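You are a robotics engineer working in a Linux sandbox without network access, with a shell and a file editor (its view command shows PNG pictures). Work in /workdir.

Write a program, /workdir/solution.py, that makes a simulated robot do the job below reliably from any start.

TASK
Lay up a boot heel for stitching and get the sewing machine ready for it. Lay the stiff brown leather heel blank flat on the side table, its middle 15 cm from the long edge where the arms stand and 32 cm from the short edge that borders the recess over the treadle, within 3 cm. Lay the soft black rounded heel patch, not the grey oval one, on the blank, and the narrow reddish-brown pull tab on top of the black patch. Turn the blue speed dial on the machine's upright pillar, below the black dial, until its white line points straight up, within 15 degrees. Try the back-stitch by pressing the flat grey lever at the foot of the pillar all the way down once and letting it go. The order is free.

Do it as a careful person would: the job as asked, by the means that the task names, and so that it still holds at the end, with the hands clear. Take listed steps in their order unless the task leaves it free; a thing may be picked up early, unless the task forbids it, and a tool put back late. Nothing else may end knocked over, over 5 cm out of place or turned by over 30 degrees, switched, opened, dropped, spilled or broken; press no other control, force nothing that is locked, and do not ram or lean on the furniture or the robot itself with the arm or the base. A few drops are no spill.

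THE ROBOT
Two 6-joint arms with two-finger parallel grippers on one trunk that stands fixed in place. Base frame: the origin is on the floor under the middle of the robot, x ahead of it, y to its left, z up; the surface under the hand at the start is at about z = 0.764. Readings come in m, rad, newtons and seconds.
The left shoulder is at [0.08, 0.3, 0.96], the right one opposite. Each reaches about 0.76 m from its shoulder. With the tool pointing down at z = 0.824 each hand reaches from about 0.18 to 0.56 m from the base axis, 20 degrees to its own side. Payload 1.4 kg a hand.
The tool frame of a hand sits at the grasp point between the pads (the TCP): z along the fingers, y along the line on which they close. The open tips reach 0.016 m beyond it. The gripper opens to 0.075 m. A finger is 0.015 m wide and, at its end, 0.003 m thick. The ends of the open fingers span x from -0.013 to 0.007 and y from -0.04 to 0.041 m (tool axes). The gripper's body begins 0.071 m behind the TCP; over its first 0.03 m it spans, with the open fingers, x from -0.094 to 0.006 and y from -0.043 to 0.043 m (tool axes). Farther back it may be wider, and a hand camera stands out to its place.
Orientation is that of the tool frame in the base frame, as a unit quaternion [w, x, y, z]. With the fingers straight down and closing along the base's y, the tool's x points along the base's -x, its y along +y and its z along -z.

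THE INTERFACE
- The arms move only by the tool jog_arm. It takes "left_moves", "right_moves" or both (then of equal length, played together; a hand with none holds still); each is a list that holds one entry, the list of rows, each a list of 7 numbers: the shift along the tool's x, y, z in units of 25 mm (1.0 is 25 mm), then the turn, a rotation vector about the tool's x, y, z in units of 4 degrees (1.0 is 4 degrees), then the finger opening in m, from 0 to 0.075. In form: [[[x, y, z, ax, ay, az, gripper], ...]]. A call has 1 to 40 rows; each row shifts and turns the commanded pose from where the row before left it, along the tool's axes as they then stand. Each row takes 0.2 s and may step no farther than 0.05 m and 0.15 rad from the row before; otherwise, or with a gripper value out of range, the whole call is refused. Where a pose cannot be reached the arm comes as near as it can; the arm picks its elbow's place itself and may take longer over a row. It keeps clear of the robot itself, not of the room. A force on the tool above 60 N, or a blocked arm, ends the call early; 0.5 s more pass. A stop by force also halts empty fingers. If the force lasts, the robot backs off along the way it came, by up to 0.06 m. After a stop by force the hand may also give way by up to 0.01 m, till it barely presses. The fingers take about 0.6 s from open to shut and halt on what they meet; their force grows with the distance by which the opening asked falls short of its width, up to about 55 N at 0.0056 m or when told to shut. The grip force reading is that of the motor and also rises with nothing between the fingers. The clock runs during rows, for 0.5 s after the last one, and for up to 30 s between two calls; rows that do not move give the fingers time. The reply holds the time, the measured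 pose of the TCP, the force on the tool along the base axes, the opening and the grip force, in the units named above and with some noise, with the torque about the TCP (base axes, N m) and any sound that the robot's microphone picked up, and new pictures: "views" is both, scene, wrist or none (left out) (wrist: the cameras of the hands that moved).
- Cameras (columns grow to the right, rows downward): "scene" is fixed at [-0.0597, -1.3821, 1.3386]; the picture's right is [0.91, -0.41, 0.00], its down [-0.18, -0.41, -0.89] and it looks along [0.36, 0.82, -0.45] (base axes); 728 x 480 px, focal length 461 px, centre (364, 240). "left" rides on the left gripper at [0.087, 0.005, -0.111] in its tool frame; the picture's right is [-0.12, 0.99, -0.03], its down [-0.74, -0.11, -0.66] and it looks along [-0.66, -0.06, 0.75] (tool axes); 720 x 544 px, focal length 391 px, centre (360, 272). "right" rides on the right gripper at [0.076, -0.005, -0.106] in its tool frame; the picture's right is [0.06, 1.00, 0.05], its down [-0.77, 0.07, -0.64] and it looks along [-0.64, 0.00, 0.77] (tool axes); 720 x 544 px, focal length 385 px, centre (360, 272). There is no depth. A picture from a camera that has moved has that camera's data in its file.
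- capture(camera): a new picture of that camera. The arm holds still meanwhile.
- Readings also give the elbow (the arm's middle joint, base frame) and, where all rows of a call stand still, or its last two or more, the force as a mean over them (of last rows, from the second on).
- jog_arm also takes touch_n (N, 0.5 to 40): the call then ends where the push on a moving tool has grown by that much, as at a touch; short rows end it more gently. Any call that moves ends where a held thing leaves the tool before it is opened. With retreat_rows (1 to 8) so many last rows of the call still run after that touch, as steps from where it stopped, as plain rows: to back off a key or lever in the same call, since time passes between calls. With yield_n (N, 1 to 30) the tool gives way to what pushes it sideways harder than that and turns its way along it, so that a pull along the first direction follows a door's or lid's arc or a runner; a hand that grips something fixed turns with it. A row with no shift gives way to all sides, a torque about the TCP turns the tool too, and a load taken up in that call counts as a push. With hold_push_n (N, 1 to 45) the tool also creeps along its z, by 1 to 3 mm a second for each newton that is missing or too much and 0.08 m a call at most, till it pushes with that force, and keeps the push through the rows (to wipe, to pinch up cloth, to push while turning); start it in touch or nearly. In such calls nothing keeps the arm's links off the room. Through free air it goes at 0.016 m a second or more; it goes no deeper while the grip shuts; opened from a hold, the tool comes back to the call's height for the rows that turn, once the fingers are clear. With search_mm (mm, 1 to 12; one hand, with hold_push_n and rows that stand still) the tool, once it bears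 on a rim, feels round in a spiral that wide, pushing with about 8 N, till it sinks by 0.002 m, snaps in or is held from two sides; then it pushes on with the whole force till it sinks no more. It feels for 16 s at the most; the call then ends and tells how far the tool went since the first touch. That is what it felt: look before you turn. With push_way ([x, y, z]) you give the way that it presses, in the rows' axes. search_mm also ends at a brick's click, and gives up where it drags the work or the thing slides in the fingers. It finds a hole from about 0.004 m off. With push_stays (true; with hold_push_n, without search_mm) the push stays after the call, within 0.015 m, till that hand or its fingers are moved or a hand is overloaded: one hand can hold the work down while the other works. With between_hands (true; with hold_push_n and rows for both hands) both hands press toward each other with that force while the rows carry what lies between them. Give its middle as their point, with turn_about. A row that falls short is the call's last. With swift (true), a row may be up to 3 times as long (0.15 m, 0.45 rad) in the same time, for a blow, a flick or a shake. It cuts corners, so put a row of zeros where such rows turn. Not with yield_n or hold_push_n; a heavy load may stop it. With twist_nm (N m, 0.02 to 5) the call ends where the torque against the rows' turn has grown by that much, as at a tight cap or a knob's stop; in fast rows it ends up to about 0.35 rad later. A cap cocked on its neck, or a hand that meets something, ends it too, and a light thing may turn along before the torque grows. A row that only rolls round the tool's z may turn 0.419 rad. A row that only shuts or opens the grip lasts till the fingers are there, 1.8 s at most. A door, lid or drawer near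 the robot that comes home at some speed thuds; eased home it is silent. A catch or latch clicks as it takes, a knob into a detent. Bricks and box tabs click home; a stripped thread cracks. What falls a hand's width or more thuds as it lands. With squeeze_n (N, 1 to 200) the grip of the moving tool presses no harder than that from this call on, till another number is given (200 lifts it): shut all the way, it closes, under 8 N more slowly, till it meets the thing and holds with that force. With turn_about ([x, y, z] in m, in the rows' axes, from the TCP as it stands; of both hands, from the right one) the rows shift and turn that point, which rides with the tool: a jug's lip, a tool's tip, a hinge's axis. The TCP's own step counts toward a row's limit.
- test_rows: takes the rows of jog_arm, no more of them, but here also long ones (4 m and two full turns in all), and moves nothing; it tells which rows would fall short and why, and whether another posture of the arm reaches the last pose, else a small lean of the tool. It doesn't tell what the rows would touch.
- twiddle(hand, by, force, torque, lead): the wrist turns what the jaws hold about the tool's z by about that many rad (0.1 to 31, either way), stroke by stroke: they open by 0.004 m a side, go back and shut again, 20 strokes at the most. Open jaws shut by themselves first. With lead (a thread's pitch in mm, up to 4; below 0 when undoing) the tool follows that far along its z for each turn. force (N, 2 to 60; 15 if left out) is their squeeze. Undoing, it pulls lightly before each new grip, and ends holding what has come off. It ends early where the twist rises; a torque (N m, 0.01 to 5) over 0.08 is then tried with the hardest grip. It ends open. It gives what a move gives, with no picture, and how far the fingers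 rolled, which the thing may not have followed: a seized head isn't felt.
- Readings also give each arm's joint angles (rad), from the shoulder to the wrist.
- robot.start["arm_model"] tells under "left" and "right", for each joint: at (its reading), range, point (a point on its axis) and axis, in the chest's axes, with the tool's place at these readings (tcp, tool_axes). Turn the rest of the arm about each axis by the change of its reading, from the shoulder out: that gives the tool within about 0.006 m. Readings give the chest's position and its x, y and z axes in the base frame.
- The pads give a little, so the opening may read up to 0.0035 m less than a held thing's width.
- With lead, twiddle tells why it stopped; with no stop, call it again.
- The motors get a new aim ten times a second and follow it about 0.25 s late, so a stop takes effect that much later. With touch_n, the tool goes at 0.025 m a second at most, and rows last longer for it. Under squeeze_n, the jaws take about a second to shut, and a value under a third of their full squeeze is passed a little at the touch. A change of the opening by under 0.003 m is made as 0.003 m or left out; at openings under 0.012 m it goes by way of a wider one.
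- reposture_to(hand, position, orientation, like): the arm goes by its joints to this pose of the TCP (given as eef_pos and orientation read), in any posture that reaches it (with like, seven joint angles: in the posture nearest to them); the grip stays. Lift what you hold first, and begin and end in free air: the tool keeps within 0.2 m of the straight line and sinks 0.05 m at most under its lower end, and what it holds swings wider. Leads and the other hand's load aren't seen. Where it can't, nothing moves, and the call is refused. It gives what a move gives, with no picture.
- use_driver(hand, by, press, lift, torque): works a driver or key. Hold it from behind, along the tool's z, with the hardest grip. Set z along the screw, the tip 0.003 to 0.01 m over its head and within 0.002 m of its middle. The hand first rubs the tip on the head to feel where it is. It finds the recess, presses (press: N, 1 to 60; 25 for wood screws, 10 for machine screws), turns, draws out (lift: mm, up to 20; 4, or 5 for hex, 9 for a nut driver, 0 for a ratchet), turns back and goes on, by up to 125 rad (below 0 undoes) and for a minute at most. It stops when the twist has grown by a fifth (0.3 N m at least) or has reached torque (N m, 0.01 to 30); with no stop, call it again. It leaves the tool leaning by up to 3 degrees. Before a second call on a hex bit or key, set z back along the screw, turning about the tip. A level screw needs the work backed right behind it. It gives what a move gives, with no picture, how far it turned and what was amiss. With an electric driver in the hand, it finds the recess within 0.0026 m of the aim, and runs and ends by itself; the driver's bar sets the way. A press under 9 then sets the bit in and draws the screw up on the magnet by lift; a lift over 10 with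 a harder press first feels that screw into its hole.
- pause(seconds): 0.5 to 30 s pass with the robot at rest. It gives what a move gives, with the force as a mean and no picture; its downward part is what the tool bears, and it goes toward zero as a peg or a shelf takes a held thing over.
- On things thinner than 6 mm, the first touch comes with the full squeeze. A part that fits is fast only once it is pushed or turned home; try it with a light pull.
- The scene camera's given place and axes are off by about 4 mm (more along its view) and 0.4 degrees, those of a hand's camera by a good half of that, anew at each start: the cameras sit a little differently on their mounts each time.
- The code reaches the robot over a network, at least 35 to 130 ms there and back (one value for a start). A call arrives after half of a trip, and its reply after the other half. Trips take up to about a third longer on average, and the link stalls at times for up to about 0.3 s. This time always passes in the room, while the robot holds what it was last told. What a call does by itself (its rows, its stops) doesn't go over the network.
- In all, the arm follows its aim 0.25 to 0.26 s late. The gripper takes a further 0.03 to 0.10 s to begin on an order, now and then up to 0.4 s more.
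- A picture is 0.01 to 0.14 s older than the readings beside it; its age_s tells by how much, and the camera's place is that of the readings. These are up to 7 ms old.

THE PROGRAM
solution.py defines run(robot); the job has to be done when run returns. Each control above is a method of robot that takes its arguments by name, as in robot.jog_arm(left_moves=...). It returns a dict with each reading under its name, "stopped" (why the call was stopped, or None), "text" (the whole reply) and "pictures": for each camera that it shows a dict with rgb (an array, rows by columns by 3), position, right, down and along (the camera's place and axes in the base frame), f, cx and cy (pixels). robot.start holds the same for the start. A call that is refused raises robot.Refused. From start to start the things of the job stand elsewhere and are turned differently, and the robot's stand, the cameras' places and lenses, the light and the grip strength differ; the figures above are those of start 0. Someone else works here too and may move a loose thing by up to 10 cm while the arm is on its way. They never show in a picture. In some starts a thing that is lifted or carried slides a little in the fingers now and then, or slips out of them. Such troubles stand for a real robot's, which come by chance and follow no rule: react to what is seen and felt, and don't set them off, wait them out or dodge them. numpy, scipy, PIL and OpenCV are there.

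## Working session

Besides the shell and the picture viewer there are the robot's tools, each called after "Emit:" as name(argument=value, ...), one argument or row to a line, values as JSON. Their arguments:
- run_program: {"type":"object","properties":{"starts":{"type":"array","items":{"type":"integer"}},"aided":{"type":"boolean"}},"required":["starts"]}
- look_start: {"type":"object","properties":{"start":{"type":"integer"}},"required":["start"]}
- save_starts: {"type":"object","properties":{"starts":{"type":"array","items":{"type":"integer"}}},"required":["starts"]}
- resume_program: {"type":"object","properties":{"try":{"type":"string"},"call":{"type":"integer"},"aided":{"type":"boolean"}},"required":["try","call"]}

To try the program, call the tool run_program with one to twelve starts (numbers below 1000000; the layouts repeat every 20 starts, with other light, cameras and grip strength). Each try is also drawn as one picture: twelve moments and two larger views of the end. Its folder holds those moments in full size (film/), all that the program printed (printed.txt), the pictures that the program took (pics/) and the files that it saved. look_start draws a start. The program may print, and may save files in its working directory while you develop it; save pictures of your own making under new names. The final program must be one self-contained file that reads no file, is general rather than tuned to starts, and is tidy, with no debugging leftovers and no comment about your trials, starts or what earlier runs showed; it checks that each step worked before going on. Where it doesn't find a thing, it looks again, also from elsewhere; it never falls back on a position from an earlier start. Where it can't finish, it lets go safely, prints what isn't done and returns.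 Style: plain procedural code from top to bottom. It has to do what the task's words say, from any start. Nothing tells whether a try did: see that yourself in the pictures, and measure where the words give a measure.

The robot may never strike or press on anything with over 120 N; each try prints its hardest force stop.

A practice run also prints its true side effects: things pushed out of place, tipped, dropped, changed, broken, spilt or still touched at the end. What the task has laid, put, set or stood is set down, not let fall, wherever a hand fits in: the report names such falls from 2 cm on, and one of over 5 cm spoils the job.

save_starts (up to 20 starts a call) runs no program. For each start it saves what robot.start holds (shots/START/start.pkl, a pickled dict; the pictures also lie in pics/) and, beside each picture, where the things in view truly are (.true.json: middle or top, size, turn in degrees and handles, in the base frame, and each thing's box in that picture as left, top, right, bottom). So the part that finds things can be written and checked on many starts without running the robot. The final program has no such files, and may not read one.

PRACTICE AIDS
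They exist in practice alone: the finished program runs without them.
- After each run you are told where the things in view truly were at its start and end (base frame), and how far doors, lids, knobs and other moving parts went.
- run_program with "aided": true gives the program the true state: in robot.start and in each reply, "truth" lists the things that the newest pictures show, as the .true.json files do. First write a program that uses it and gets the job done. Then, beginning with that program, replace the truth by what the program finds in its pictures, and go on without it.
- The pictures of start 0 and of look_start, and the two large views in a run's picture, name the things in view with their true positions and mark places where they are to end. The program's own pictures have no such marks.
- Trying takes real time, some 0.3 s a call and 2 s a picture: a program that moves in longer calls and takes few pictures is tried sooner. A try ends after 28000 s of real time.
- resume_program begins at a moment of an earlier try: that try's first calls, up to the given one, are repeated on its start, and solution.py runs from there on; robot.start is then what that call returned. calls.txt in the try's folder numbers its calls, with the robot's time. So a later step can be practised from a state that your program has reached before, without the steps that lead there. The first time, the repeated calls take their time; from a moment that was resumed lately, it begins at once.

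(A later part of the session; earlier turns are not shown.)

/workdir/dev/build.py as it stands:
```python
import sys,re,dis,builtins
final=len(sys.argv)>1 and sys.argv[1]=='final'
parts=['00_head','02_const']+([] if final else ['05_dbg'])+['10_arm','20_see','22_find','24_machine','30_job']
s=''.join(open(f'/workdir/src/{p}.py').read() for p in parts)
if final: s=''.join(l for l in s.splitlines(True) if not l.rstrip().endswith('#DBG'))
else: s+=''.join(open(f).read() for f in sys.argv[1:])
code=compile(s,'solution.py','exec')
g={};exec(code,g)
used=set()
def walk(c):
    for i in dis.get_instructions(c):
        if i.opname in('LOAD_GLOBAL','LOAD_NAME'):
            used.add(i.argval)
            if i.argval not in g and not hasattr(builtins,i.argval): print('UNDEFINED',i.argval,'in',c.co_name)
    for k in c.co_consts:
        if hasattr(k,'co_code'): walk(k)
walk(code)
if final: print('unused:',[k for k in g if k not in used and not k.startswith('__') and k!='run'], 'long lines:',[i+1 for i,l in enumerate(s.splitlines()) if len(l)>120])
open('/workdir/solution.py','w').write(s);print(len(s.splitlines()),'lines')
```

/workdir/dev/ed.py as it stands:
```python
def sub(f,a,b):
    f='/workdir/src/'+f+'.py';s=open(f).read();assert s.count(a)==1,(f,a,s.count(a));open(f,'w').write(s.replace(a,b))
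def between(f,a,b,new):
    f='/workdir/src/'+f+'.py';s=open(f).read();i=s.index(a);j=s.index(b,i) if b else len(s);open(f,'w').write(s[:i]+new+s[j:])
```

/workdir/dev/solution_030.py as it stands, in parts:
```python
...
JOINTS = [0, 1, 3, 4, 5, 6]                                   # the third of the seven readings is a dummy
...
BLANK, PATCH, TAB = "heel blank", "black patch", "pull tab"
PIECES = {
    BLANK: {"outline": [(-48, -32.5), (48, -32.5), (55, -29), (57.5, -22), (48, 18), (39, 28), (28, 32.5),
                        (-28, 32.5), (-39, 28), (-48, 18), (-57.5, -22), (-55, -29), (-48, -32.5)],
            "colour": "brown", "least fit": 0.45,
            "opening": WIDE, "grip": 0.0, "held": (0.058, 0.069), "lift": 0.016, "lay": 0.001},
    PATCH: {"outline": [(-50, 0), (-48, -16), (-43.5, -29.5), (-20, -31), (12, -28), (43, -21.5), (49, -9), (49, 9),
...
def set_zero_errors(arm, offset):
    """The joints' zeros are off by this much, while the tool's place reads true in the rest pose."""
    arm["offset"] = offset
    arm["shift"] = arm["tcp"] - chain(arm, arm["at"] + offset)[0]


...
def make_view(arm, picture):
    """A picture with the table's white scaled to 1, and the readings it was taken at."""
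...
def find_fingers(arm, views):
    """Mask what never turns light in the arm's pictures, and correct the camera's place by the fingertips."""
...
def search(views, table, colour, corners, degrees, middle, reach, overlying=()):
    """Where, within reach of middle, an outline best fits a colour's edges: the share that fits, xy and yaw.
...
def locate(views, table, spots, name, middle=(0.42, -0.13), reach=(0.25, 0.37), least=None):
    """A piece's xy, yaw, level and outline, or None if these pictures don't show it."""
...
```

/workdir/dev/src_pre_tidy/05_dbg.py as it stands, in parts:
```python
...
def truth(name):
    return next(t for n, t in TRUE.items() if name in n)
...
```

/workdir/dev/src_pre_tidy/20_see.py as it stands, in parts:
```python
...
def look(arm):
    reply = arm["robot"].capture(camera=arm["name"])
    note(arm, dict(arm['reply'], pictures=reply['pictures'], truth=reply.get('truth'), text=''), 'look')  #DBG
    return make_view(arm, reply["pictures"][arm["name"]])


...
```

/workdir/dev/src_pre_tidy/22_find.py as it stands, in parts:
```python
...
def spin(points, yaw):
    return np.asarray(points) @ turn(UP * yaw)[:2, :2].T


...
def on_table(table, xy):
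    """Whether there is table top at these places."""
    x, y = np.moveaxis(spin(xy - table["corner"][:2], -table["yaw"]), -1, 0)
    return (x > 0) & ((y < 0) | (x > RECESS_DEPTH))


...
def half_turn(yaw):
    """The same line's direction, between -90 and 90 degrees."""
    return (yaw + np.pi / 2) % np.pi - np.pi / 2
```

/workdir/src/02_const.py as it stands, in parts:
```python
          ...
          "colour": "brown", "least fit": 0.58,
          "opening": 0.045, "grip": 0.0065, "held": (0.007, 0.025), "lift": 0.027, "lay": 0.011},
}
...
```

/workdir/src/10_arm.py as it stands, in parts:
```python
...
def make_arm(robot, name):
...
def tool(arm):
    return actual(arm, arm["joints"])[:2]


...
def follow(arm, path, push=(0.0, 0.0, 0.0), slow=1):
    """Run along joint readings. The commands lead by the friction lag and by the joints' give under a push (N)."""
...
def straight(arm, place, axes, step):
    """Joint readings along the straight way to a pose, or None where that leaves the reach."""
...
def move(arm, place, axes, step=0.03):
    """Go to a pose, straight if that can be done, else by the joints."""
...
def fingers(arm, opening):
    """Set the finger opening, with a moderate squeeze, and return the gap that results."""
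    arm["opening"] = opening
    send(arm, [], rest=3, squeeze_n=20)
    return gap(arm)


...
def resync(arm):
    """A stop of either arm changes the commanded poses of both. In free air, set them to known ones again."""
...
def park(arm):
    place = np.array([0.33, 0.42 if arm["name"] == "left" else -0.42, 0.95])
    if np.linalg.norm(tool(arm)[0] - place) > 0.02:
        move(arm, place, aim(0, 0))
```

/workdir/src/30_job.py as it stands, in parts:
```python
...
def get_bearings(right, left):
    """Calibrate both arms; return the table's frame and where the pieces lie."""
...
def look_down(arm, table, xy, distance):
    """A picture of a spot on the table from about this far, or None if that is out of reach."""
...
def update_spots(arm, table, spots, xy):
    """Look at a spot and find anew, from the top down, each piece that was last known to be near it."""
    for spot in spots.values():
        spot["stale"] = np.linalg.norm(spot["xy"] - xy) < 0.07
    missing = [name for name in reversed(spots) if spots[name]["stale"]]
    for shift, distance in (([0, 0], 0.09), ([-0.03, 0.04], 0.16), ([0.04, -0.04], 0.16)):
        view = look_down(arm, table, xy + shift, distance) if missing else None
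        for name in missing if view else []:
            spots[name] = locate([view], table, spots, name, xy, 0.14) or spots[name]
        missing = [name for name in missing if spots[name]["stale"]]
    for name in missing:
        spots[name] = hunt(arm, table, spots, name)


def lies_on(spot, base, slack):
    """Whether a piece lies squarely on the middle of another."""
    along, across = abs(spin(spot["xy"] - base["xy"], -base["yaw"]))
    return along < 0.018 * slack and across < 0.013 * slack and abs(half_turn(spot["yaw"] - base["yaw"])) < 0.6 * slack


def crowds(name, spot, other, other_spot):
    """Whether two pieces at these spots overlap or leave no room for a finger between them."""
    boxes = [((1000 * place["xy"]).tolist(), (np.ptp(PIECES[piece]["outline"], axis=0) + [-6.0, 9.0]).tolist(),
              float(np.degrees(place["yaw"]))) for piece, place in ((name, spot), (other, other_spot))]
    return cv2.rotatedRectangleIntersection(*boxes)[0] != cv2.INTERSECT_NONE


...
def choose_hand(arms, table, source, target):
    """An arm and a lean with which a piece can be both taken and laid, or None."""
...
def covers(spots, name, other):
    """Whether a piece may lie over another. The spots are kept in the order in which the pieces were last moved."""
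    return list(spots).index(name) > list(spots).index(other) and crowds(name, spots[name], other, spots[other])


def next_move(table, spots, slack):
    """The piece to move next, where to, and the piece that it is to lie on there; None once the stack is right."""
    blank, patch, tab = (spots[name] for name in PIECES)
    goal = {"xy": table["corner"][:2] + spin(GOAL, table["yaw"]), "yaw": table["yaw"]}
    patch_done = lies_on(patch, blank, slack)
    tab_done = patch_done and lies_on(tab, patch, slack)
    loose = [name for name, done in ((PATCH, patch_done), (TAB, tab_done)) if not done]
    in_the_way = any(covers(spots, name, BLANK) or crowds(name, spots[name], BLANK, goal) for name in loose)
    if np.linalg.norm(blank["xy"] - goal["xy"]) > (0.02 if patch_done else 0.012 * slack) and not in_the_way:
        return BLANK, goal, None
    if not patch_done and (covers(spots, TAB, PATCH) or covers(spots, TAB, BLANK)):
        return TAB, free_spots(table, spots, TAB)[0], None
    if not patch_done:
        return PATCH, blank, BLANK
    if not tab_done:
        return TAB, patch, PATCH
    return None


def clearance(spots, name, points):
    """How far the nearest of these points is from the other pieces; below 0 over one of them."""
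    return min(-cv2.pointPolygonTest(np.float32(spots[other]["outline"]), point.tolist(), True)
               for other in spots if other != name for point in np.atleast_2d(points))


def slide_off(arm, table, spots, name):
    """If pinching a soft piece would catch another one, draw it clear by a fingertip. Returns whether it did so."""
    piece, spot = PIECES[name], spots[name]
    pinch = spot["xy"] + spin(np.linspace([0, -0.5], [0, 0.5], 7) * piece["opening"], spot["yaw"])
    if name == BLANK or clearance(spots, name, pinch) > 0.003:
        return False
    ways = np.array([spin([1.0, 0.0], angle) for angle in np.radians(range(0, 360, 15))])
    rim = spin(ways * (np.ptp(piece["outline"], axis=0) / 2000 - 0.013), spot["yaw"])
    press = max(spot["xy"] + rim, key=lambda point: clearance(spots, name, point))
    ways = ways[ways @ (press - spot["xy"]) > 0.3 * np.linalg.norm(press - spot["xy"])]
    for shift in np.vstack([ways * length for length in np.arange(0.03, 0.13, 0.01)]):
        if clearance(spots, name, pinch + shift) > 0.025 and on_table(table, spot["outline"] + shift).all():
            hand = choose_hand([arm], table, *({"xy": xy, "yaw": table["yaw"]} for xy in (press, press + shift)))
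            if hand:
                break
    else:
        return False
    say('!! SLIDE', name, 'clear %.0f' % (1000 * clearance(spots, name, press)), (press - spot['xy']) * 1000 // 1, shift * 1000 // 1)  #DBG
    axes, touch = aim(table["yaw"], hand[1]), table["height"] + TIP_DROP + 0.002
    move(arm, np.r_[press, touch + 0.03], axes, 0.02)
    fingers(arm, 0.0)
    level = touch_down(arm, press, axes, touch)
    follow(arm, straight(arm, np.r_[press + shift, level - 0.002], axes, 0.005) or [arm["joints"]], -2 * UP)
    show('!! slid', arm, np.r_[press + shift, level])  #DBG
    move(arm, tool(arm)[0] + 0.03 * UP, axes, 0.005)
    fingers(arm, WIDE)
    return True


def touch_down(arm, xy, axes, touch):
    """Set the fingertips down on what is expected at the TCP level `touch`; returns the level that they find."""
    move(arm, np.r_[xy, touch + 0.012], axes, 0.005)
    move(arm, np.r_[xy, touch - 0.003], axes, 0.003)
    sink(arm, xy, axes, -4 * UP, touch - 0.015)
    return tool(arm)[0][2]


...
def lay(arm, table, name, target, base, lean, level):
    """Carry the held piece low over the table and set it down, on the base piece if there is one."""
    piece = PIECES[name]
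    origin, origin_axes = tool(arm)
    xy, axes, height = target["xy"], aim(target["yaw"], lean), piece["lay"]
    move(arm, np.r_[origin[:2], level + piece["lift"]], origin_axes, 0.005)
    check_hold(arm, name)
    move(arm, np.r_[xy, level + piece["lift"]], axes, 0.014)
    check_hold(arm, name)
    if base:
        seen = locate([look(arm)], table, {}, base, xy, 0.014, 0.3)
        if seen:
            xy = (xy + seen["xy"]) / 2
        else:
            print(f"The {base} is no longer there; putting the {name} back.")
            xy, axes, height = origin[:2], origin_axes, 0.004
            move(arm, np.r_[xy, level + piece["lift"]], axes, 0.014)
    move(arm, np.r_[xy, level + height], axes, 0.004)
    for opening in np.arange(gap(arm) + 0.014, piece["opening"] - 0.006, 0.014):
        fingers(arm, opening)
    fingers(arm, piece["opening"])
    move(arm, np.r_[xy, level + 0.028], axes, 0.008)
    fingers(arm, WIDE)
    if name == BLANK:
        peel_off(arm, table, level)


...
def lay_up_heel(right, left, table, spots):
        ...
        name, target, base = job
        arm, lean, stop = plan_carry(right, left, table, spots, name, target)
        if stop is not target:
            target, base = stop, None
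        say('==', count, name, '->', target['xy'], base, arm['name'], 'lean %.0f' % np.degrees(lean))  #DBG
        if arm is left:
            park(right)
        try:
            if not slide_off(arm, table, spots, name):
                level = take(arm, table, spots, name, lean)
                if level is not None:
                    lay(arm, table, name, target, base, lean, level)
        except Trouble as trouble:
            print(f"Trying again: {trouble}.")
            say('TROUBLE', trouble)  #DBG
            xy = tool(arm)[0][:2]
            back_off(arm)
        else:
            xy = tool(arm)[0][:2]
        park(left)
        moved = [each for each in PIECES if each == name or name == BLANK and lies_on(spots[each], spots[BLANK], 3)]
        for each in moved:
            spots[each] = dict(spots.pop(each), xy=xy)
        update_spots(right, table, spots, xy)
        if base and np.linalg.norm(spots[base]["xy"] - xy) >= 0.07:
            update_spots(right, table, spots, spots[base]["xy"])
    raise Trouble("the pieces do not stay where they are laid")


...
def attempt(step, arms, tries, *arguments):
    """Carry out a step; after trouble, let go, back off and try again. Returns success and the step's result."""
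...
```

Emit:
resume_program(
  try="030_start607",
  call=113,
  aided=true,
)

```text
start 607: the program ran to its end; ended at 211 s after 17 calls; force stops 0; side effects: pull tab is still touched; picture: runs/031_start607/film.png
truly, at the start (base frame, m): speed dial middle [0.617, 0.201, 0.926], turned to 55.0 degrees (shut -60.0, open 60.0); reverse lever middle [0.581, 0.257, 0.828], turned to -0.0 degrees (shut 0.0, open 14.0); flat heel counter blank middle [0.269, -0.035, 0.753], turned 1.0 degrees; front of the side table top [0.321, -0.518, 0.751], turned -89.0 degrees; black heel patch middle [0.517, 0.025, 0.752], its own corners [[0.474, 0.054, 0.752], [0.474, -0.006, 0.752], [0.561, 0.004, 0.752], [0.56, 0.047, 0.752]], 100% lying open; brown pull tab middle [0.531, -0.185, 0.752], its own corners [[0.468, -0.173, 0.752], [0.468, -0.2, 0.752], [0.593, -0.198, 0.752], [0.593, -0.171, 0.752]], 100% lying open; grey toe patch middle [0.294, -0.399, 0.752], its own corners [[0.248, -0.37, 0.752], [0.255, -0.436, 0.752], [0.339, -0.417, 0.752], [0.334, -0.372, 0.752]], 100% lying open; stitch length dial middle [0.615, 0.231, 1.011], turned to 0.0 degrees (shut -60.0, open 60.0); boot buckle middle [0.672, -0.364, 0.813], turned -53.0 degrees; power switch middle [0.6, 0.188, 1.113], turned to 12.0 degrees (shut -12.0, open 12.0); spare boot upper middle [0.736, -0.398, 0.778], its own corners [[0.481, -0.355, 0.756], [0.494, -0.603, 0.752], [0.991, -0.451, 0.752], [0.862, -0.25, 0.751]], 93% lying open; blue pre-tension knob middle [0.592, 0.484, 1.119], turned to 0.0 degrees (shut -90.0, open 90.0); empty bobbin middle [0.648, 0.082, 0.76], turned -78.0 degrees; green winder key middle [0.657, -0.058, 0.81], slid to -0.0 (shut 0.0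, open 0.002); boot buckle middle [0.751, -0.314, 0.816], turned -69.0 degrees; hook cover middle [0.655, 0.554, 0.916], turned to -0.0 degrees (shut 0.0, open 120.0)
truly, at the end (base frame, m): speed dial middle [0.617, 0.201, 0.926], turned to -2.3 degrees (shut -60.0, open 60.0); reverse lever middle [0.581, 0.257, 0.828], turned to -0.0 degrees (shut 0.0, open 14.0); flat heel counter blank middle [0.33, -0.111, 0.753], turned 0.0 degrees; front of the side table top [0.321, -0.518, 0.751], turned -89.0 degrees; black heel patch middle [0.326, -0.114, 0.756], its own corners [[0.282, -0.084, 0.756], [0.283, -0.144, 0.756], [0.369, -0.135, 0.756], [0.369, -0.092, 0.756]], 100% lying open; brown pull tab middle [0.326, -0.116, 0.779], its own corners [[0.27, -0.101, 0.763], [0.269, -0.128, 0.763], [0.384, -0.131, 0.776], [0.385, -0.104, 0.775]], 93% lying open; grey toe patch middle [0.294, -0.399, 0.752], its own corners [[0.248, -0.37, 0.752], [0.255, -0.436, 0.752], [0.339, -0.417, 0.752], [0.334, -0.372, 0.752]], 100% lying open; thread tension nut middle [0.593, 0.531, 1.047], turned to 0.0 degrees (shut -90.0, open 90.0); red bobbin middle [0.623, -0.002, 0.76], turned -78.0 degrees; blue pre-tension knob middle [0.592, 0.484, 1.119], turned to 0.0 degrees (shut -90.0, open 90.0); grey bobbin middle [0.615, 0.036, 0.76], turned -78.0 degrees; green winder key middle [0.657, -0.058, 0.81], slid to -0.0 (shut 0.0, open 0.002); black bobbin middle [0.607, 0.073, 0.76], turned -78.0 degrees; red bobbin dish middle [0.635, 0.04, 0.758], turned -78.0 degrees; stitch length dial middle [0.615, 0.231, 1.011], turned to 0.0 degrees (shut -60.0, open 60.0); hook cover middle [0.655, 0.554, 0.916], turned to -0.0 degrees (shut 0.0, open 120.0)
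truly, parts that move: speed dial turns from -60 (shut) to 60 (open) degrees: 55 at the start, -2.3 to 55 on the way, -2.3 at the end; reverse lever turns from 0 (shut) to 14 (open) degrees: -0 at the start, -0 to 14 on the way, -0 at the end; stitch length dial turns from -60 (shut) to 60 (open) degrees: 0 at the start, 0 to 0 on the way, 0 at the end; power switch turns from -12 (shut) to 12 (open) degrees: 12 at the start, 12 to 12 on the way, 12 at the end; blue pre-tension knob turns from -90 (shut) to 90 (open) degrees: 0 at the start, 0 to 0 on the way, 0 at the end; green winder key slides from 0 (shut) to 2 (open) mm: -0 at the start, -0 to -0 on the way, -0 at the end; hook cover turns from 0 (shut) to 120 (open) degrees: -0 at the start, -0 to -0 on the way, -0 at the end; handwheel turns from 0 (shut) to 360 (open) degrees: 0 at the start, 0 to 0 on the way, 0 at the end
start [0.5325, -0.1822, 0.7912] 0.0101 None patch [0.326, -0.114, 0.756] tab {'centre': [0.529, -0.185, 0.771], 'corners': [[0.586, -0.2, 0.768], [0.587, -0.173, 0.766], [0.472, -0.171, 0.756], [0.471, -0.198, 0.756]], 'own_corners': [[0.472, -0.171, 0.756], [0.471, -0.198, 0.756], [0.586, -0.2, 0.768], [0.587, -0.173, 0.766]]}
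6 [0.4658, -0.1587, 0.7969] 0.0101 None patch [0.326, -0.114, 0.756] tab {'centre': [0.462, -0.164, 0.777], 'corners': [[0.521, -0.152, 0.772], [0.406, -0.15, 0.761], [0.405, -0.177, 0.762], [0.52, -0.178, 0.774]], 'own_corners': [[0.406, -0.15, 0.761], [0.405, -0.177, 0.762], [0.52, -0.178, 0.774], [0.521, -0.152, 0.772]]}
9 [0.4311, -0.1447, 0.7977] 0.0101 None patch [0.326, -0.114, 0.756] tab {'centre': [0.428, -0.151, 0.778], 'corners': [[0.487, -0.139, 0.773], [0.372, -0.136, 0.762], [0.371, -0.163, 0.762], [0.486, -0.166, 0.775]], 'own_corners': [[0.372, -0.136, 0.762], [0.371, -0.163, 0.762], [0.486, -0.166, 0.775], [0.487, -0.139, 0.773]]}
12 [0.3965, -0.1332, 0.7984] 0.0101 None patch [0.326, -0.114, 0.756] tab {'centre': [0.394, -0.14, 0.779], 'corners': [[0.453, -0.128, 0.774], [0.338, -0.125, 0.763], [0.337, -0.152, 0.763], [0.452, -0.155, 0.776]], 'own_corners': [[0.338, -0.125, 0.763], [0.337, -0.152, 0.763], [0.452, -0.155, 0.776], [0.453, -0.128, 0.774]]}
15 [0.3626, -0.1203, 0.7985] 0.0101 None patch [0.326, -0.114, 0.756] tab {'centre': [0.36, -0.128, 0.778], 'corners': [[0.419, -0.116, 0.773], [0.304, -0.114, 0.762], [0.303, -0.141, 0.762], [0.418, -0.143, 0.775]], 'own_corners': [[0.304, -0.114, 0.762], [0.303, -0.141, 0.762], [0.418, -0.143, 0.775], [0.419, -0.116, 0.773]]}
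18 [0.3274, -0.1078, 0.799] 0.0101 None patch [0.326, -0.114, 0.756] tab {'centre': [0.326, -0.116, 0.779], 'corners': [[0.385, -0.104, 0.775], [0.27, -0.101, 0.763], [0.269, -0.128, 0.763], [0.384, -0.131, 0.776]], 'own_corners': [[0.27, -0.101, 0.763], [0.269, -0.128, 0.763], [0.384, -0.131, 0.776], [0.385, -0.104, 0.775]]}
```

```bash
cd /workdir; cat > dev/droop.py <<'EOF'
import pickle,glob,numpy as np
def load(f):
    L=[]
    with open(f,'rb') as h:
        while True:
            try: L.append(pickle.load(h))
            except EOFError: return L
if __name__=='__main__':
  import sys
  for f in sorted(sum((glob.glob(f'/workdir/runs/{p}*/log.pkl') for p in sys.argv[1:]),[])):
    out=[]
    for tag,a,r,cal in load(f):
        if tag=='look' and a and 0.007<r[a+'_finger_gap']<0.025 and r.get('truth'):
            T={t['name']:t for t in r['truth']}
            b=T.get('flat heel counter blank')
            if not b: continue
            z=b['centre'][2]-0.002
            held=max((t for n,t in T.items() if n in('black heel patch','brown pull tab')),key=lambda t:t['centre'][2])
            out.append('%s mid %.0f low %.0f'%(held['name'][-5:],1000*(held['centre'][2]-z),1000*(min(c[2] for c in held['own_corners']+held['corners'])-z)))
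    if out: print(f.split('/')[-2],'; '.join(out))
EOF
python3 dev/droop.py 01 02
cat > dev/dump.py <<'EOF'

def run(robot):
    right, left = make_arm(robot, "right"), make_arm(robot, "left")
    right["other"], left["other"] = left, right
    table, spots = get_bearings(right, left)
    keep = ('offset', 'shift', 'mount shift', 'hand mask', 'at', 'axis', 'point', 'tcp', 'axes')
    import zlib, base64
    open('state.txt', 'w').write(base64.b64encode(zlib.compress(pickle.dumps(([{k: a[k] for k in keep} for a in (right, left)], table, spots)))).decode())
EOF
python3 dev/build.py dev/dump.py
```

```text
010_start204 patch mid 27 low 17
012_start202 patch mid 28 low 17; l tab mid 24 low 10
012_start204 patch mid 31 low 21; l tab mid 27 low 18
013_start108 patch mid 31 low 19; l tab mid 28 low 14
013_start113 patch mid 30 low 16; l tab mid 27 low 15
013_start216 patch mid 32 low 21; l tab mid 27 low 14
014_start303 patch mid 32 low 17; l tab mid 27 low 12
014_start305 patch mid 30 low 16; l tab mid 25 low 9
014_start306 patch mid 30 low 19; l tab mid 25 low 13
014_start314 patch mid 29 low 19; l tab mid 24 low 9
014_start315 patch mid 34 low 24; l tab mid 27 low 14
014_start317 patch mid 29 low 15; l tab mid 27 low 14
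015_start301 patch mid 30 low 9; l tab mid 33 low 18
015_start315 patch mid 31 low 15
015_start324 patch mid 27 low 2; l tab mid 43 low 31
016_start301 patch mid 32 low 23; l tab mid 30 low 16
016_start315 patch mid 32 low 16; l tab mid 31 low 18
019_start415 patch mid 32 low 22; l tab mid 27 low 13
019_start419 patch mid 32 low 17; l tab mid 26 low 11
022_start117 patch mid 29 low 15; l tab mid 25 low 12
028_start508 patch mid 32 low 18; l tab mid 28 low 13
029_start204 patch mid 30 low 18; l tab mid 24 low 14
029_start315 patch mid 33 low 23; l tab mid 28 low 14
029_start317 patch mid 28 low 15; l tab mid 27 low 14
1074 lines
```

Emit:
run_program(
  starts=[607],
  aided=true,
)

```text
start 607: the program ran to its end; ended at 52 s after 30 calls; force stops 0; side effects: reverse lever was not taken as far as it goes; picture: runs/032_start607/film.png
truly, at the start (base frame, m): speed dial middle [0.617, 0.201, 0.926], turned to 55.0 degrees (shut -60.0, open 60.0); reverse lever middle [0.581, 0.257, 0.828], turned to -0.0 degrees (shut 0.0, open 14.0); flat heel counter blank middle [0.269, -0.035, 0.753], turned 1.0 degrees; front of the side table top [0.321, -0.518, 0.751], turned -89.0 degrees; black heel patch middle [0.517, 0.025, 0.752], its own corners [[0.474, 0.054, 0.752], [0.474, -0.006, 0.752], [0.561, 0.004, 0.752], [0.56, 0.047, 0.752]], 100% lying open; brown pull tab middle [0.531, -0.185, 0.752], its own corners [[0.468, -0.173, 0.752], [0.468, -0.2, 0.752], [0.593, -0.198, 0.752], [0.593, -0.171, 0.752]], 100% lying open; grey toe patch middle [0.294, -0.399, 0.752], its own corners [[0.248, -0.37, 0.752], [0.255, -0.436, 0.752], [0.339, -0.417, 0.752], [0.334, -0.372, 0.752]], 100% lying open; stitch length dial middle [0.615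, 0.231, 1.011], turned to 0.0 degrees (shut -60.0, open 60.0); boot buckle middle [0.672, -0.364, 0.813], turned -53.0 degrees; power switch middle [0.6, 0.188, 1.113], turned to 12.0 degrees (shut -12.0, open 12.0); spare boot upper middle [0.736, -0.398, 0.778], its own corners [[0.481, -0.355, 0.756], [0.494, -0.603, 0.752], [0.991, -0.451, 0.752], [0.862, -0.25, 0.751]], 93% lying open; blue pre-tension knob middle [0.592, 0.484, 1.119], turned to 0.0 degrees (shut -90.0, open 90.0); empty bobbin middle [0.648, 0.082, 0.76], turned -78.0 degrees; green winder key middle [0.657, -0.058, 0.81], slid to -0.0 (shut 0.0, open 0.002); boot buckle middle [0.751, -0.314, 0.816], turned -69.0 degrees; hook cover middle [0.655, 0.554, 0.916], turned to -0.0 degrees (shut 0.0, open 120.0)
truly, at the end (base frame, m): speed dial middle [0.617, 0.201, 0.926], turned to 55.0 degrees (shut -60.0, open 60.0); reverse lever middle [0.581, 0.257, 0.828], turned to -0.0 degrees (shut 0.0, open 14.0); flat heel counter blank middle [0.269, -0.035, 0.753], turned 1.0 degrees; front of the side table top [0.321, -0.518, 0.751], turned -89.0 degrees; black heel patch middle [0.517, 0.025, 0.752], its own corners [[0.474, 0.054, 0.752], [0.474, -0.006, 0.752], [0.561, 0.004, 0.752], [0.56, 0.047, 0.752]], 100% lying open; brown pull tab middle [0.531, -0.185, 0.752], its own corners [[0.468, -0.173, 0.752], [0.468, -0.2, 0.752], [0.593, -0.198, 0.752], [0.593, -0.171, 0.752]], 100% lying open; grey toe patch middle [0.294, -0.399, 0.752], its own corners [[0.248, -0.37, 0.752], [0.255, -0.436, 0.752], [0.339, -0.417, 0.752], [0.334, -0.372, 0.752]], 100% lying open; stitch length dial middle [0.615, 0.231, 1.011], turned to 0.0 degrees (shut -60.0, open 60.0); black bobbin middle [0.607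, 0.073, 0.76], turned -78.0 degrees; grey bobbin middle [0.615, 0.036, 0.76], turned -78.0 degrees; empty bobbin middle [0.648, 0.082, 0.76], turned -78.0 degrees; handwheel middle [0.676, 0.128, 1.126], turned to 0.0 degrees (shut 0.0, open 360.0); red bobbin dish middle [0.635, 0.04, 0.758], turned -78.0 degrees; empty bobbin middle [0.656, 0.044, 0.76], turned -78.0 degrees; red bobbin middle [0.623, -0.002, 0.76], turned -78.0 degrees; white bobbin middle [0.664, 0.007, 0.76], turned -78.0 degrees
truly, parts that move: speed dial turns from -60 (shut) to 60 (open) degrees: 55 at the start, 55 to 55 on the way, 55 at the end; reverse lever turns from 0 (shut) to 14 (open) degrees: -0 at the start, -0 to -0 on the way, -0 at the end; stitch length dial turns from -60 (shut) to 60 (open) degrees: 0 at the start, 0 to 0 on the way, 0 at the end; power switch turns from -12 (shut) to 12 (open) degrees: 12 at the start, 12 to 12 on the way, 12 at the end; blue pre-tension knob turns from -90 (shut) to 90 (open) degrees: 0 at the start, 0 to 0 on the way, 0 at the end; green winder key slides from 0 (shut) to 2 (open) mm: -0 at the start, -0 to -0 on the way, -0 at the end; hook cover turns from 0 (shut) to 120 (open) degrees: -0 at the start, -0 to -0 on the way, -0 at the end; winder spindle turns from 0 (shut) to 360 (open) degrees: 0 at the start, 0 to 0 on the way, 0 at the end
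```

```bash
cd /workdir && cp runs/032_start607/state.txt dev/state607.txt && cat > dev/basechk.py <<'EOF'
import sys,glob,pickle,cv2,numpy as np
sys.path.insert(0,'/workdir/dev')
from droop import load
exec(open('/workdir/dev/solution_030.py').read())
for f in sorted(sum((glob.glob(f'/workdir/runs/{p}*/log.pkl') for p in ('013','014','015','016','019','022','028','029')),[])):
    L=load(f)
    if L[0][0]!='start' or 'arm_model' not in L[0][2]: continue
    class Rb: start=L[0][2]
    arms={n:make_arm(Rb,n) for n in('left','right')}; V={'left':[],'right':[]}; out=[]
    for tag,a,r,cal in L:
        if tag!='look': continue
        arm=arms[a]; arm['joints']=np.array(r[a+'_joint angles'])[JOINTS]
        carry=0.007<r[a+'_finger_gap']<0.025 and r.get('truth')
        if len(V[a])>=(9 if a=='right' else 5) and not carry: continue
        p=dict(r['pictures'][a]); p['rgb']=cv2.imdecode(p['rgb'],1)
        v=make_view(arm,p)
        if not carry: V[a].append(v); continue
        if len(V[a])<5: continue
        if 'hand mask' not in arm: find_fingers(arm,V[a])
        set_zero_errors(arm,cal[:6]); arm['mount shift']=cal[6:]
        T={t['name']:t for t in r['truth']}
        b=T.get('flat heel counter blank')
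        if not b: continue
        table={'height':b['centre'][2]-0.002}
        held=max((t for n,t in T.items() if n in('black heel patch','brown pull tab')),key=lambda t:t['centre'][2])
        base,tb=(BLANK,b) if 'patch' in held['name'] else (PATCH,T['black heel patch'])
        xy=np.array(tb['centre'][:2]); pc=PIECES[base]
        fit,q,yaw=search([v],table,pc['colour'],pc['outline'],range(0,360,4),xy,0.035)
        s=locate([v],table,{},base,xy,0.035,0.2)
        out.append('%s fit %.2f err %s'%(base[-5:],fit,(1000*(s['xy']-xy)).round()))
    if out: print(f.split('/')[-2],'; '.join(out))
EOF
python3 dev/basechk.py
```

```text
013_start108 blank fit 0.78 err [1. 1.]; patch fit 0.68 err [-0.  1.]
013_start113 blank fit 0.78 err [-2. -1.]; patch fit 0.69 err [-2. -0.]
013_start216 blank fit 0.84 err [-1. -1.]; patch fit 0.67 err [-1.  1.]
014_start303 blank fit 0.87 err [-0. -1.]; patch fit 0.66 err [-2.  0.]
014_start305 blank fit 0.89 err [ 1. -1.]; patch fit 0.70 err [-0.  2.]
014_start306 blank fit 0.77 err [-0. -0.]; patch fit 0.65 err [-1.  1.]
014_start314 blank fit 0.87 err [-2.  0.]; patch fit 0.68 err [-3.  3.]
014_start315 blank fit 0.76 err [ 0. -1.]; patch fit 0.61 err [-1.  1.]
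014_start317 blank fit 0.69 err [ 2. -3.]; patch fit 0.68 err [-0.  2.]
015_start301 blank fit 0.75 err [-1.  0.]; patch fit 0.64 err [-2.  2.]
015_start315 blank fit 0.51 err [-3.  1.]
015_start324 blank fit 0.30 err [-2. -0.]; patch fit 0.30 err [-27.  -4.]
016_start301 blank fit 0.88 err [-1.  0.]; patch fit 0.73 err [-3.  2.]
016_start315 blank fit 0.71 err [-1. -1.]; patch fit 0.62 err [-1.  0.]
019_start415 blank fit 0.71 err [-0. -0.]; patch fit 0.61 err [-2.  2.]
019_start419 blank fit 0.85 err [-2. -1.]; patch fit 0.69 err [-3. -0.]
022_start117 blank fit 0.68 err [ 1. -3.]; patch fit 0.68 err [-0.  1.]
028_start508 blank fit 0.84 err [-0.  1.]; patch fit 0.67 err [-1.  2.]
029_start204 blank fit 0.76 err [-1.  0.]; patch fit 0.64 err [-3.  1.]
029_start315 blank fit 0.75 err [-0.  1.]; patch fit 0.63 err [-2.  2.]
029_start317 blank fit 0.67 err [ 2. -3.]; patch fit 0.69 err [-0.  2.]
```

```bash
cd /workdir && python3 - <<'EOF'
exec(open('/workdir/dev/ed.py').read())
sub('02_const','"lift": 0.027, "lay": 0.011','"lift": 0.037, "lay": 0.011')
sub('30_job','''        seen = locate([look(arm)], table, {}, base, xy, 0.014, 0.3)
        if seen:
''','''        seen = locate([look(arm)], table, {}, base, xy, 0.035, 0.3)
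        if seen and lies_on(seen, target, 1):
''')
open('/workdir/dev/res607.py','w').write('''
STATE = %r
def restore(robot):
    import zlib, base64
    right, left = make_arm(robot, "right"), make_arm(robot, "left")
    right["other"], left["other"] = left, right
    arms, table, spots = pickle.loads(zlib.decompress(base64.b64decode(STATE)))
    right.update(arms[0]); left.update(arms[1])
    right['stopped'] = True; resync(right)
    goal = table["corner"][:2] + spin(GOAL, table["yaw"])
    spots = {n: dict(spots[n], xy=goal) for n in PIECES}
    return right, left, table, spots, goal
def truths(tag):
    print(tag, *[(n[-5:], truth(n)['centre']) for n in ('blank', 'black heel patch', 'pull tab')])
''' % open('/workdir/dev/state607.txt').read())
EOF
cat > dev/nudge1.py <<'EOF'

def drag(arm, table, press, shift, top, push=2):
    hand = choose_hand([arm], table, *({"xy": xy, "yaw": table["yaw"]} for xy in (press, press + shift)))
    axes, touch = aim(table["yaw"], hand[1]), table["height"] + TIP_DROP + top
    move(arm, np.r_[press, touch + 0.03], axes, 0.02)
    fingers(arm, 0.0)
    level = touch_down(arm, press, axes, touch)
    follow(arm, straight(arm, np.r_[press + shift, level - 0.002], axes, 0.003) or [arm["joints"]], -push * UP)
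    print('drag', shift, 'went', tool(arm)[0][:2] - press)
    move(arm, tool(arm)[0] + 0.03 * UP, axes, 0.005)
    fingers(arm, WIDE)
def run(robot):
    right, left, table, spots, goal = restore(robot)
    update_spots(right, table, spots, goal); truths('start')
    drag(right, table, spots[PATCH]['xy'], spots[BLANK]['xy'] - spots[PATCH]['xy'], 0.007)
    update_spots(right, table, spots, goal); truths('middle')
    off = spots[PATCH]['xy'] - spots[BLANK]['xy']
    if np.linalg.norm(off) > 0.01:
        way = spin([0, np.sign(spin(off, -spots[BLANK]['yaw'])[1])], spots[BLANK]['yaw'])
        drag(right, table, spots[PATCH]['xy'] + 0.042 * way, -way * (off @ way + 0.007), 0.0)
        update_spots(right, table, spots, goal); truths('edge')
EOF
python3 dev/build.py dev/res607.py dev/nudge1.py
```

```text
1101 lines
```

Emit:
resume_program(
  try="030_start607",
  call=123,
  aided=true,
)

```text
start 607: the program ran to its end; ended at 246 s after 14 calls; force stops 0; side effects: none; picture: runs/033_start607/film.png
truly, at the start (base frame, m): speed dial middle [0.617, 0.201, 0.926], turned to 55.0 degrees (shut -60.0, open 60.0); reverse lever middle [0.581, 0.257, 0.828], turned to -0.0 degrees (shut 0.0, open 14.0); flat heel counter blank middle [0.269, -0.035, 0.753], turned 1.0 degrees; front of the side table top [0.321, -0.518, 0.751], turned -89.0 degrees; black heel patch middle [0.517, 0.025, 0.752], its own corners [[0.474, 0.054, 0.752], [0.474, -0.006, 0.752], [0.561, 0.004, 0.752], [0.56, 0.047, 0.752]], 100% lying open; brown pull tab middle [0.531, -0.185, 0.752], its own corners [[0.468, -0.173, 0.752], [0.468, -0.2, 0.752], [0.593, -0.198, 0.752], [0.593, -0.171, 0.752]], 100% lying open; grey toe patch middle [0.294, -0.399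, 0.752], its own corners [[0.248, -0.37, 0.752], [0.255, -0.436, 0.752], [0.339, -0.417, 0.752], [0.334, -0.372, 0.752]], 100% lying open; stitch length dial middle [0.615, 0.231, 1.011], turned to 0.0 degrees (shut -60.0, open 60.0); boot buckle middle [0.672, -0.364, 0.813], turned -53.0 degrees; power switch middle [0.6, 0.188, 1.113], turned to 12.0 degrees (shut -12.0, open 12.0); spare boot upper middle [0.736, -0.398, 0.778], its own corners [[0.481, -0.355, 0.756], [0.494, -0.603, 0.752], [0.991, -0.451, 0.752], [0.862, -0.25, 0.751]], 93% lying open; blue pre-tension knob middle [0.592, 0.484, 1.119], turned to 0.0 degrees (shut -90.0, open 90.0); empty bobbin middle [0.648, 0.082, 0.76], turned -78.0 degrees; green winder key middle [0.657, -0.058, 0.81], slid to -0.0 (shut 0.0, open 0.002); boot buckle middle [0.751, -0.314, 0.816], turned -69.0 degrees; hook cover middle [0.655, 0.554, 0.916], turned to -0.0 degrees (shut 0.0, open 120.0)
truly, at the end (base frame, m): speed dial middle [0.617, 0.201, 0.926], turned to -2.3 degrees (shut -60.0, open 60.0); reverse lever middle [0.581, 0.257, 0.828], turned to -0.0 degrees (shut 0.0, open 14.0); flat heel counter blank middle [0.33, -0.112, 0.753], turned 0.0 degrees; front of the side table top [0.321, -0.518, 0.751], turned -89.0 degrees; black heel patch middle [0.326, -0.11, 0.756], its own corners [[0.278, -0.087, 0.756], [0.288, -0.146, 0.756], [0.372, -0.124, 0.756], [0.365, -0.081, 0.756]], 100% lying open; brown pull tab middle [0.33, -0.118, 0.757], its own corners [[0.267, -0.107, 0.757], [0.268, -0.134, 0.757], [0.393, -0.129, 0.757], [0.392, -0.102, 0.757]], 100% lying open; grey toe patch middle [0.294, -0.399, 0.752], its own corners [[0.248, -0.37, 0.752], [0.255, -0.436, 0.752], [0.339, -0.417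, 0.752], [0.334, -0.372, 0.752]], 100% lying open; blue pre-tension knob middle [0.592, 0.484, 1.119], turned to 0.0 degrees (shut -90.0, open 90.0); red bobbin middle [0.623, -0.002, 0.76], turned -78.0 degrees; stitch length dial middle [0.615, 0.231, 1.011], turned to 0.0 degrees (shut -60.0, open 60.0); grey bobbin middle [0.615, 0.036, 0.76], turned -78.0 degrees; black bobbin middle [0.607, 0.073, 0.76], turned -78.0 degrees; roller foot middle [0.643, 0.607, 0.947], turned to -0.0 degrees (shut 0.0, open 360.0); red bobbin dish middle [0.635, 0.04, 0.758], turned -78.0 degrees; white bobbin middle [0.664, 0.007, 0.76], turned -78.0 degrees; empty bobbin middle [0.656, 0.044, 0.76], turned -78.0 degrees
truly, parts that move: speed dial turns from -60 (shut) to 60 (open) degrees: 55 at the start, -2.3 to 55 on the way, -2.3 at the end; reverse lever turns from 0 (shut) to 14 (open) degrees: -0 at the start, -0 to -0 on the way, -0 at the end; stitch length dial turns from -60 (shut) to 60 (open) degrees: 0 at the start, 0 to 0 on the way, 0 at the end; power switch turns from -12 (shut) to 12 (open) degrees: 12 at the start, 12 to 12 on the way, 12 at the end; blue pre-tension knob turns from -90 (shut) to 90 (open) degrees: 0 at the start, 0 to 0 on the way, 0 at the end; green winder key slides from 0 (shut) to 2 (open) mm: -0 at the start, -0 to -0 on the way, -0 at the end; hook cover turns from 0 (shut) to 120 (open) degrees: -0 at the start, -0 to -0 on the way, -0 at the end; thread tension nut turns from -90 (shut) to 90 (open) degrees: 0 at the start, 0 to 0 on the way, 0 at the end
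start ('blank', [0.33, -0.111, 0.753]) ('patch', [0.318, -0.097, 0.756]) ('l tab', [0.322, -0.106, 0.757])
drag [ 0.0133 -0.014 ] went [ 0.0095 -0.0132]
middle ('blank', [0.33, -0.112, 0.753]) ('patch', [0.326, -0.11, 0.756]) ('l tab', [0.33, -0.118, 0.757])
```

```bash
cd /workdir && python3 - <<'EOF'
s=open('/workdir/dev/nudge1.py').read()
s=s[:s.index('def run(robot)')]+'''def run(robot):
    right, left, table, spots, goal = restore(robot)
    update_spots(right, table, spots, goal); truths('start')
    tab = spots[TAB]
    soft = {PATCH: spots[PATCH]}
    ends = [tab['xy'] + spin([s * 0.057, 0], tab['yaw']) for s in (-1, 1)]
    print([clearance(soft, TAB, e) for e in ends])
    press = max(ends, key=lambda e: clearance(soft, TAB, e))
    drag(right, table, press, (press - tab['xy']) * 1.0 + np.array([0, -0.07]), 0.002)
    update_spots(right, table, spots, goal); truths('end')
'''
open('/workdir/dev/nudge2.py','w').write(s)
EOF
python3 dev/build.py dev/res607.py dev/nudge2.py
```

```text
1101 lines
```

Emit:
resume_program(
  try="030_start607",
  call=123,
  aided=true,
)

```text
start 607: the program ran to its end; ended at 258 s after 18 calls; force stops 0; side effects: none; picture: runs/034_start607/film.png
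truly, at the start (base frame, m): speed dial middle [0.617, 0.201, 0.926], turned to 55.0 degrees (shut -60.0, open 60.0); reverse lever middle [0.581, 0.257, 0.828], turned to -0.0 degrees (shut 0.0, open 14.0); flat heel counter blank middle [0.269, -0.035, 0.753], turned 1.0 degrees; front of the side table top [0.321, -0.518, 0.751], turned -89.0 degrees; black heel patch middle [0.517, 0.025, 0.752], its own corners [[0.474, 0.054, 0.752], [0.474, -0.006, 0.752], [0.561, 0.004, 0.752], [0.56, 0.047, 0.752]], 100% lying open; brown pull tab middle [0.531, -0.185, 0.752], its own corners [[0.468, -0.173, 0.752], [0.468, -0.2, 0.752], [0.593, -0.198, 0.752], [0.593, -0.171, 0.752]], 100% lying open; grey toe patch middle [0.294, -0.399, 0.752], its own corners [[0.248, -0.37, 0.752], [0.255, -0.436, 0.752], [0.339, -0.417, 0.752], [0.334, -0.372, 0.752]], 100% lying open; stitch length dial middle [0.615, 0.231, 1.011], turned to 0.0 degrees (shut -60.0, open 60.0); boot buckle middle [0.672, -0.364, 0.813], turned -53.0 degrees; power switch middle [0.6, 0.188, 1.113], turned to 12.0 degrees (shut -12.0, open 12.0); spare boot upper middle [0.736, -0.398, 0.778], its own corners [[0.481, -0.355, 0.756], [0.494, -0.603, 0.752], [0.991, -0.451, 0.752], [0.862, -0.25, 0.751]], 93% lying open; blue pre-tension knob middle [0.592, 0.484, 1.119], turned to 0.0 degrees (shut -90.0, open 90.0); empty bobbin middle [0.648, 0.082, 0.76], turned -78.0 degrees; green winder key middle [0.657, -0.058, 0.81], slid to -0.0 (shut 0.0, open 0.002); boot buckle middle [0.751, -0.314, 0.816], turned -69.0 degrees; hook cover middle [0.655, 0.554, 0.916], turned to -0.0 degrees (shut 0.0, open 120.0)
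truly, at the end (base frame, m): speed dial middle [0.617, 0.201, 0.926], turned to -2.3 degrees (shut -60.0, open 60.0); reverse lever middle [0.581, 0.257, 0.828], turned to -0.0 degrees (shut 0.0, open 14.0); flat heel counter blank middle [0.329, -0.112, 0.753], turned -1.0 degrees; front of the side table top [0.321, -0.518, 0.751], turned -89.0 degrees; black heel patch middle [0.334, -0.112, 0.756], its own corners [[0.292, -0.081, 0.756], [0.29, -0.141, 0.756], [0.377, -0.135, 0.756], [0.378, -0.091, 0.755]], 100% lying open; brown pull tab middle [0.375, -0.168, 0.752], its own corners [[0.313, -0.152, 0.752], [0.312, -0.179, 0.752], [0.437, -0.184, 0.752], [0.438, -0.157, 0.752]], 100% lying open; grey toe patch middle [0.294, -0.399, 0.752], its own corners [[0.248, -0.37, 0.752], [0.255, -0.436, 0.752], [0.339, -0.417, 0.752], [0.334, -0.372, 0.752]], 100% lying open; blue pre-tension knob middle [0.592, 0.484, 1.119], turned to 0.0 degrees (shut -90.0, open 90.0); green winder key middle [0.657, -0.058, 0.81], slid to -0.0 (shut 0.0, open 0.002); hook cover middle [0.655, 0.554, 0.916], turned to -0.0 degrees (shut 0.0, open 120.0); red bobbin middle [0.623, -0.002, 0.76], turned -78.0 degrees; roller foot middle [0.643, 0.607, 0.947], turned to -0.0 degrees (shut 0.0, open 360.0); grey bobbin middle [0.615, 0.036, 0.76], turned -78.0 degrees; black bobbin middle [0.607, 0.073, 0.76], turned -78.0 degrees; red bobbin dish middle [0.635, 0.04, 0.758], turned -78.0 degrees; power switch middle [0.6, 0.188, 1.113], turned to 12.0 degrees (shut -12.0, open 12.0)
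truly, parts that move: speed dial turns from -60 (shut) to 60 (open) degrees: 55 at the start, -2.3 to 55 on the way, -2.3 at the end; reverse lever turns from 0 (shut) to 14 (open) degrees: -0 at the start, -0 to -0 on the way, -0 at the end; stitch length dial turns from -60 (shut) to 60 (open) degrees: 0 at the start, 0 to 0 on the way, 0 at the end; power switch turns from -12 (shut) to 12 (open) degrees: 12 at the start, 12 to 12 on the way, 12 at the end; blue pre-tension knob turns from -90 (shut) to 90 (open) degrees: 0 at the start, 0 to 0 on the way, 0 at the end; green winder key slides from 0 (shut) to 2 (open) mm: -0 at the start, -0 to -0 on the way, -0 at the end; hook cover turns from 0 (shut) to 120 (open) degrees: -0 at the start, -0 to -0 on the way, -0 at the end; roller foot turns from 0 (shut) to 360 (open) degrees: -0 at the start, -0 to -0 on the way, -0 at the end
start ('blank', [0.33, -0.111, 0.753]) ('patch', [0.318, -0.097, 0.756]) ('l tab', [0.322, -0.106, 0.757])
[0.004167975065854575, 0.011919772168038752]
drag [ 0.057  -0.0678] went [ 0.0533 -0.0667]
end ('blank', [0.329, -0.112, 0.753]) ('patch', [0.334, -0.112, 0.756]) ('l tab', [0.375, -0.168, 0.752])
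```

```bash
cd /workdir && python3 - <<'EOF'
exec(open('/workdir/dev/ed.py').read())
between('30_job','def slide_off(','def touch_down(','''def drag(arm, table, press, shift, thickness):
    """Press shut fingertips on what lies at a spot and draw it along. Returns False if that is out of reach."""
    hand = choose_hand([arm], table, *({"xy": xy, "yaw": table["yaw"]} for xy in (press, press + shift)))
    if hand is None:
        return False
    say('!! DRAG', press, shift * 1000 // 1)  #DBG
    axes, touch = aim(table["yaw"], hand[1]), table["height"] + TIP_DROP + thickness
    move(arm, np.r_[press, touch + 0.03], axes, 0.02)
    fingers(arm, 0.0)
    level = touch_down(arm, press, axes, touch)
    follow(arm, straight(arm, np.r_[press + shift, level - 0.002], axes, 0.004) or [arm["joints"]], -2 * UP)
    move(arm, tool(arm)[0] + 0.03 * UP, axes, 0.005)
    fingers(arm, WIDE)
    return True


def slide(arm, table, spots, name):
    """Slide a soft piece that cannot be pinched without catching another one. Returns whether it did so.

    A patch that lies mostly on the blank goes to the blank's middle; otherwise the piece is drawn clear by its rim.
    """
    piece, spot = PIECES[name], spots[name]
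    pinch = spot["xy"] + spin(np.linspace([0, -0.5], [0, 0.5], 7) * piece["opening"], spot["yaw"])
    if name == BLANK or clearance(spots, name, pinch) > 0.003:
        return False
    if name == PATCH and mostly_on(spot, spots[BLANK]):
        return drag(arm, table, spot["xy"], spots[BLANK]["xy"] - spot["xy"], 0.006)
    ways = np.array([spin([1.0, 0.0], angle) for angle in np.radians(range(0, 360, 15))])
    rim = spot["xy"] + spin(ways * (np.ptp(piece["outline"], axis=0) / 2000 - 0.009), spot["yaw"])
    soft = {other: spots[other] for other in (PATCH, TAB)}
    press = max(rim, key=lambda point: (min(clearance(soft, name, point), 0.012), clearance(spots, name, point)))
    ways = ways[ways @ (press - spot["xy"]) > 0.3 * np.linalg.norm(press - spot["xy"])]
    for shift in np.vstack([ways * length for length in np.arange(0.03, 0.13, 0.01)]):
        clear = clearance(spots, name, pinch + shift) > 0.03 and on_table(table, spot["outline"] + shift).all()
        if clear and drag(arm, table, press, shift, 0.002):
            return True
    return False


''')
sub('30_job','if not slide_off(arm, table, spots, name):','if not slide(arm, table, spots, name):')
sub('30_job','''def crowds(name,''','''def mostly_on(spot, base):
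    """Whether a piece lies squarely on another, though perhaps well off its middle."""
    return np.linalg.norm(spot["xy"] - base["xy"]) < 0.032 and abs(half_turn(spot["yaw"] - base["yaw"])) < 0.6


def crowds(name,''')
sub('30_job','tab_done = patch_done and lies_on(tab, patch, slack)','tab_done = patch_done and lies_on(tab, patch, 1.3)')
sub('30_job','''    if not patch_done and (covers(spots, TAB, PATCH) or covers(spots, TAB, BLANK)):''','''    if not (patch_done or mostly_on(patch, blank)) and (covers(spots, TAB, PATCH) or covers(spots, TAB, BLANK)):''')
sub('30_job','''        moved = [each for each in PIECES if each == name or name == BLANK and lies_on(spots[each], spots[BLANK], 3)]
        for each in moved:
''','''        riders = [each for each in spots if covers(spots, each, name) and lies_on(spots[each], spots[name], 3)]
        for each in [name] + riders:
''')
between('30_job','''    for shift, distance in (([0, 0], 0.09)''','''        missing = [name for name in missing if''','''    for middle, shift, distance in ((xy, [0, 0], 0.09), (xy, [-0.03, 0.04], 0.16), (xy, [0.04, -0.04], 0.16),
                                    (spots[BLANK]["xy"], [0, 0], 0.09)):
        view = look_down(arm, table, middle + shift, distance) if missing else None
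        for name in missing if view else []:
            spots[name] = locate([view], table, spots, name, middle, 0.14) or spots[name]
''')
EOF
cat > dev/rec1.py <<'EOF'

def run(robot):
    right, left, table, spots, goal = restore(robot)
    update_spots(right, table, spots, goal); truths('start')
    print(attempt(lay_up_heel, [right, left], 2, table, spots)); truths('nudged')
    # upset 1: patch and tab drawn far off the blank
    say('== UPSET 1')
    drag(right, table, spots[TAB]['xy'], np.array([0.02, -0.05]), 0.006)
    update_spots(right, table, spots, goal); truths('upset1')
    print(attempt(lay_up_heel, [right, left], 2, table, spots)); truths('mended1')
    # upset 2: tab drawn half off the patch
    say('== UPSET 2')
    drag(right, table, spots[TAB]['xy'] + spin([0.057, 0], spots[TAB]['yaw']), np.array([0.03, 0.035]), 0.004)
    update_spots(right, table, spots, goal); truths('upset2')
    print(attempt(lay_up_heel, [right, left], 2, table, spots)); truths('mended2')
    park(right)
EOF
python3 dev/build.py dev/res607.py dev/rec1.py
```

```text
1112 lines
```

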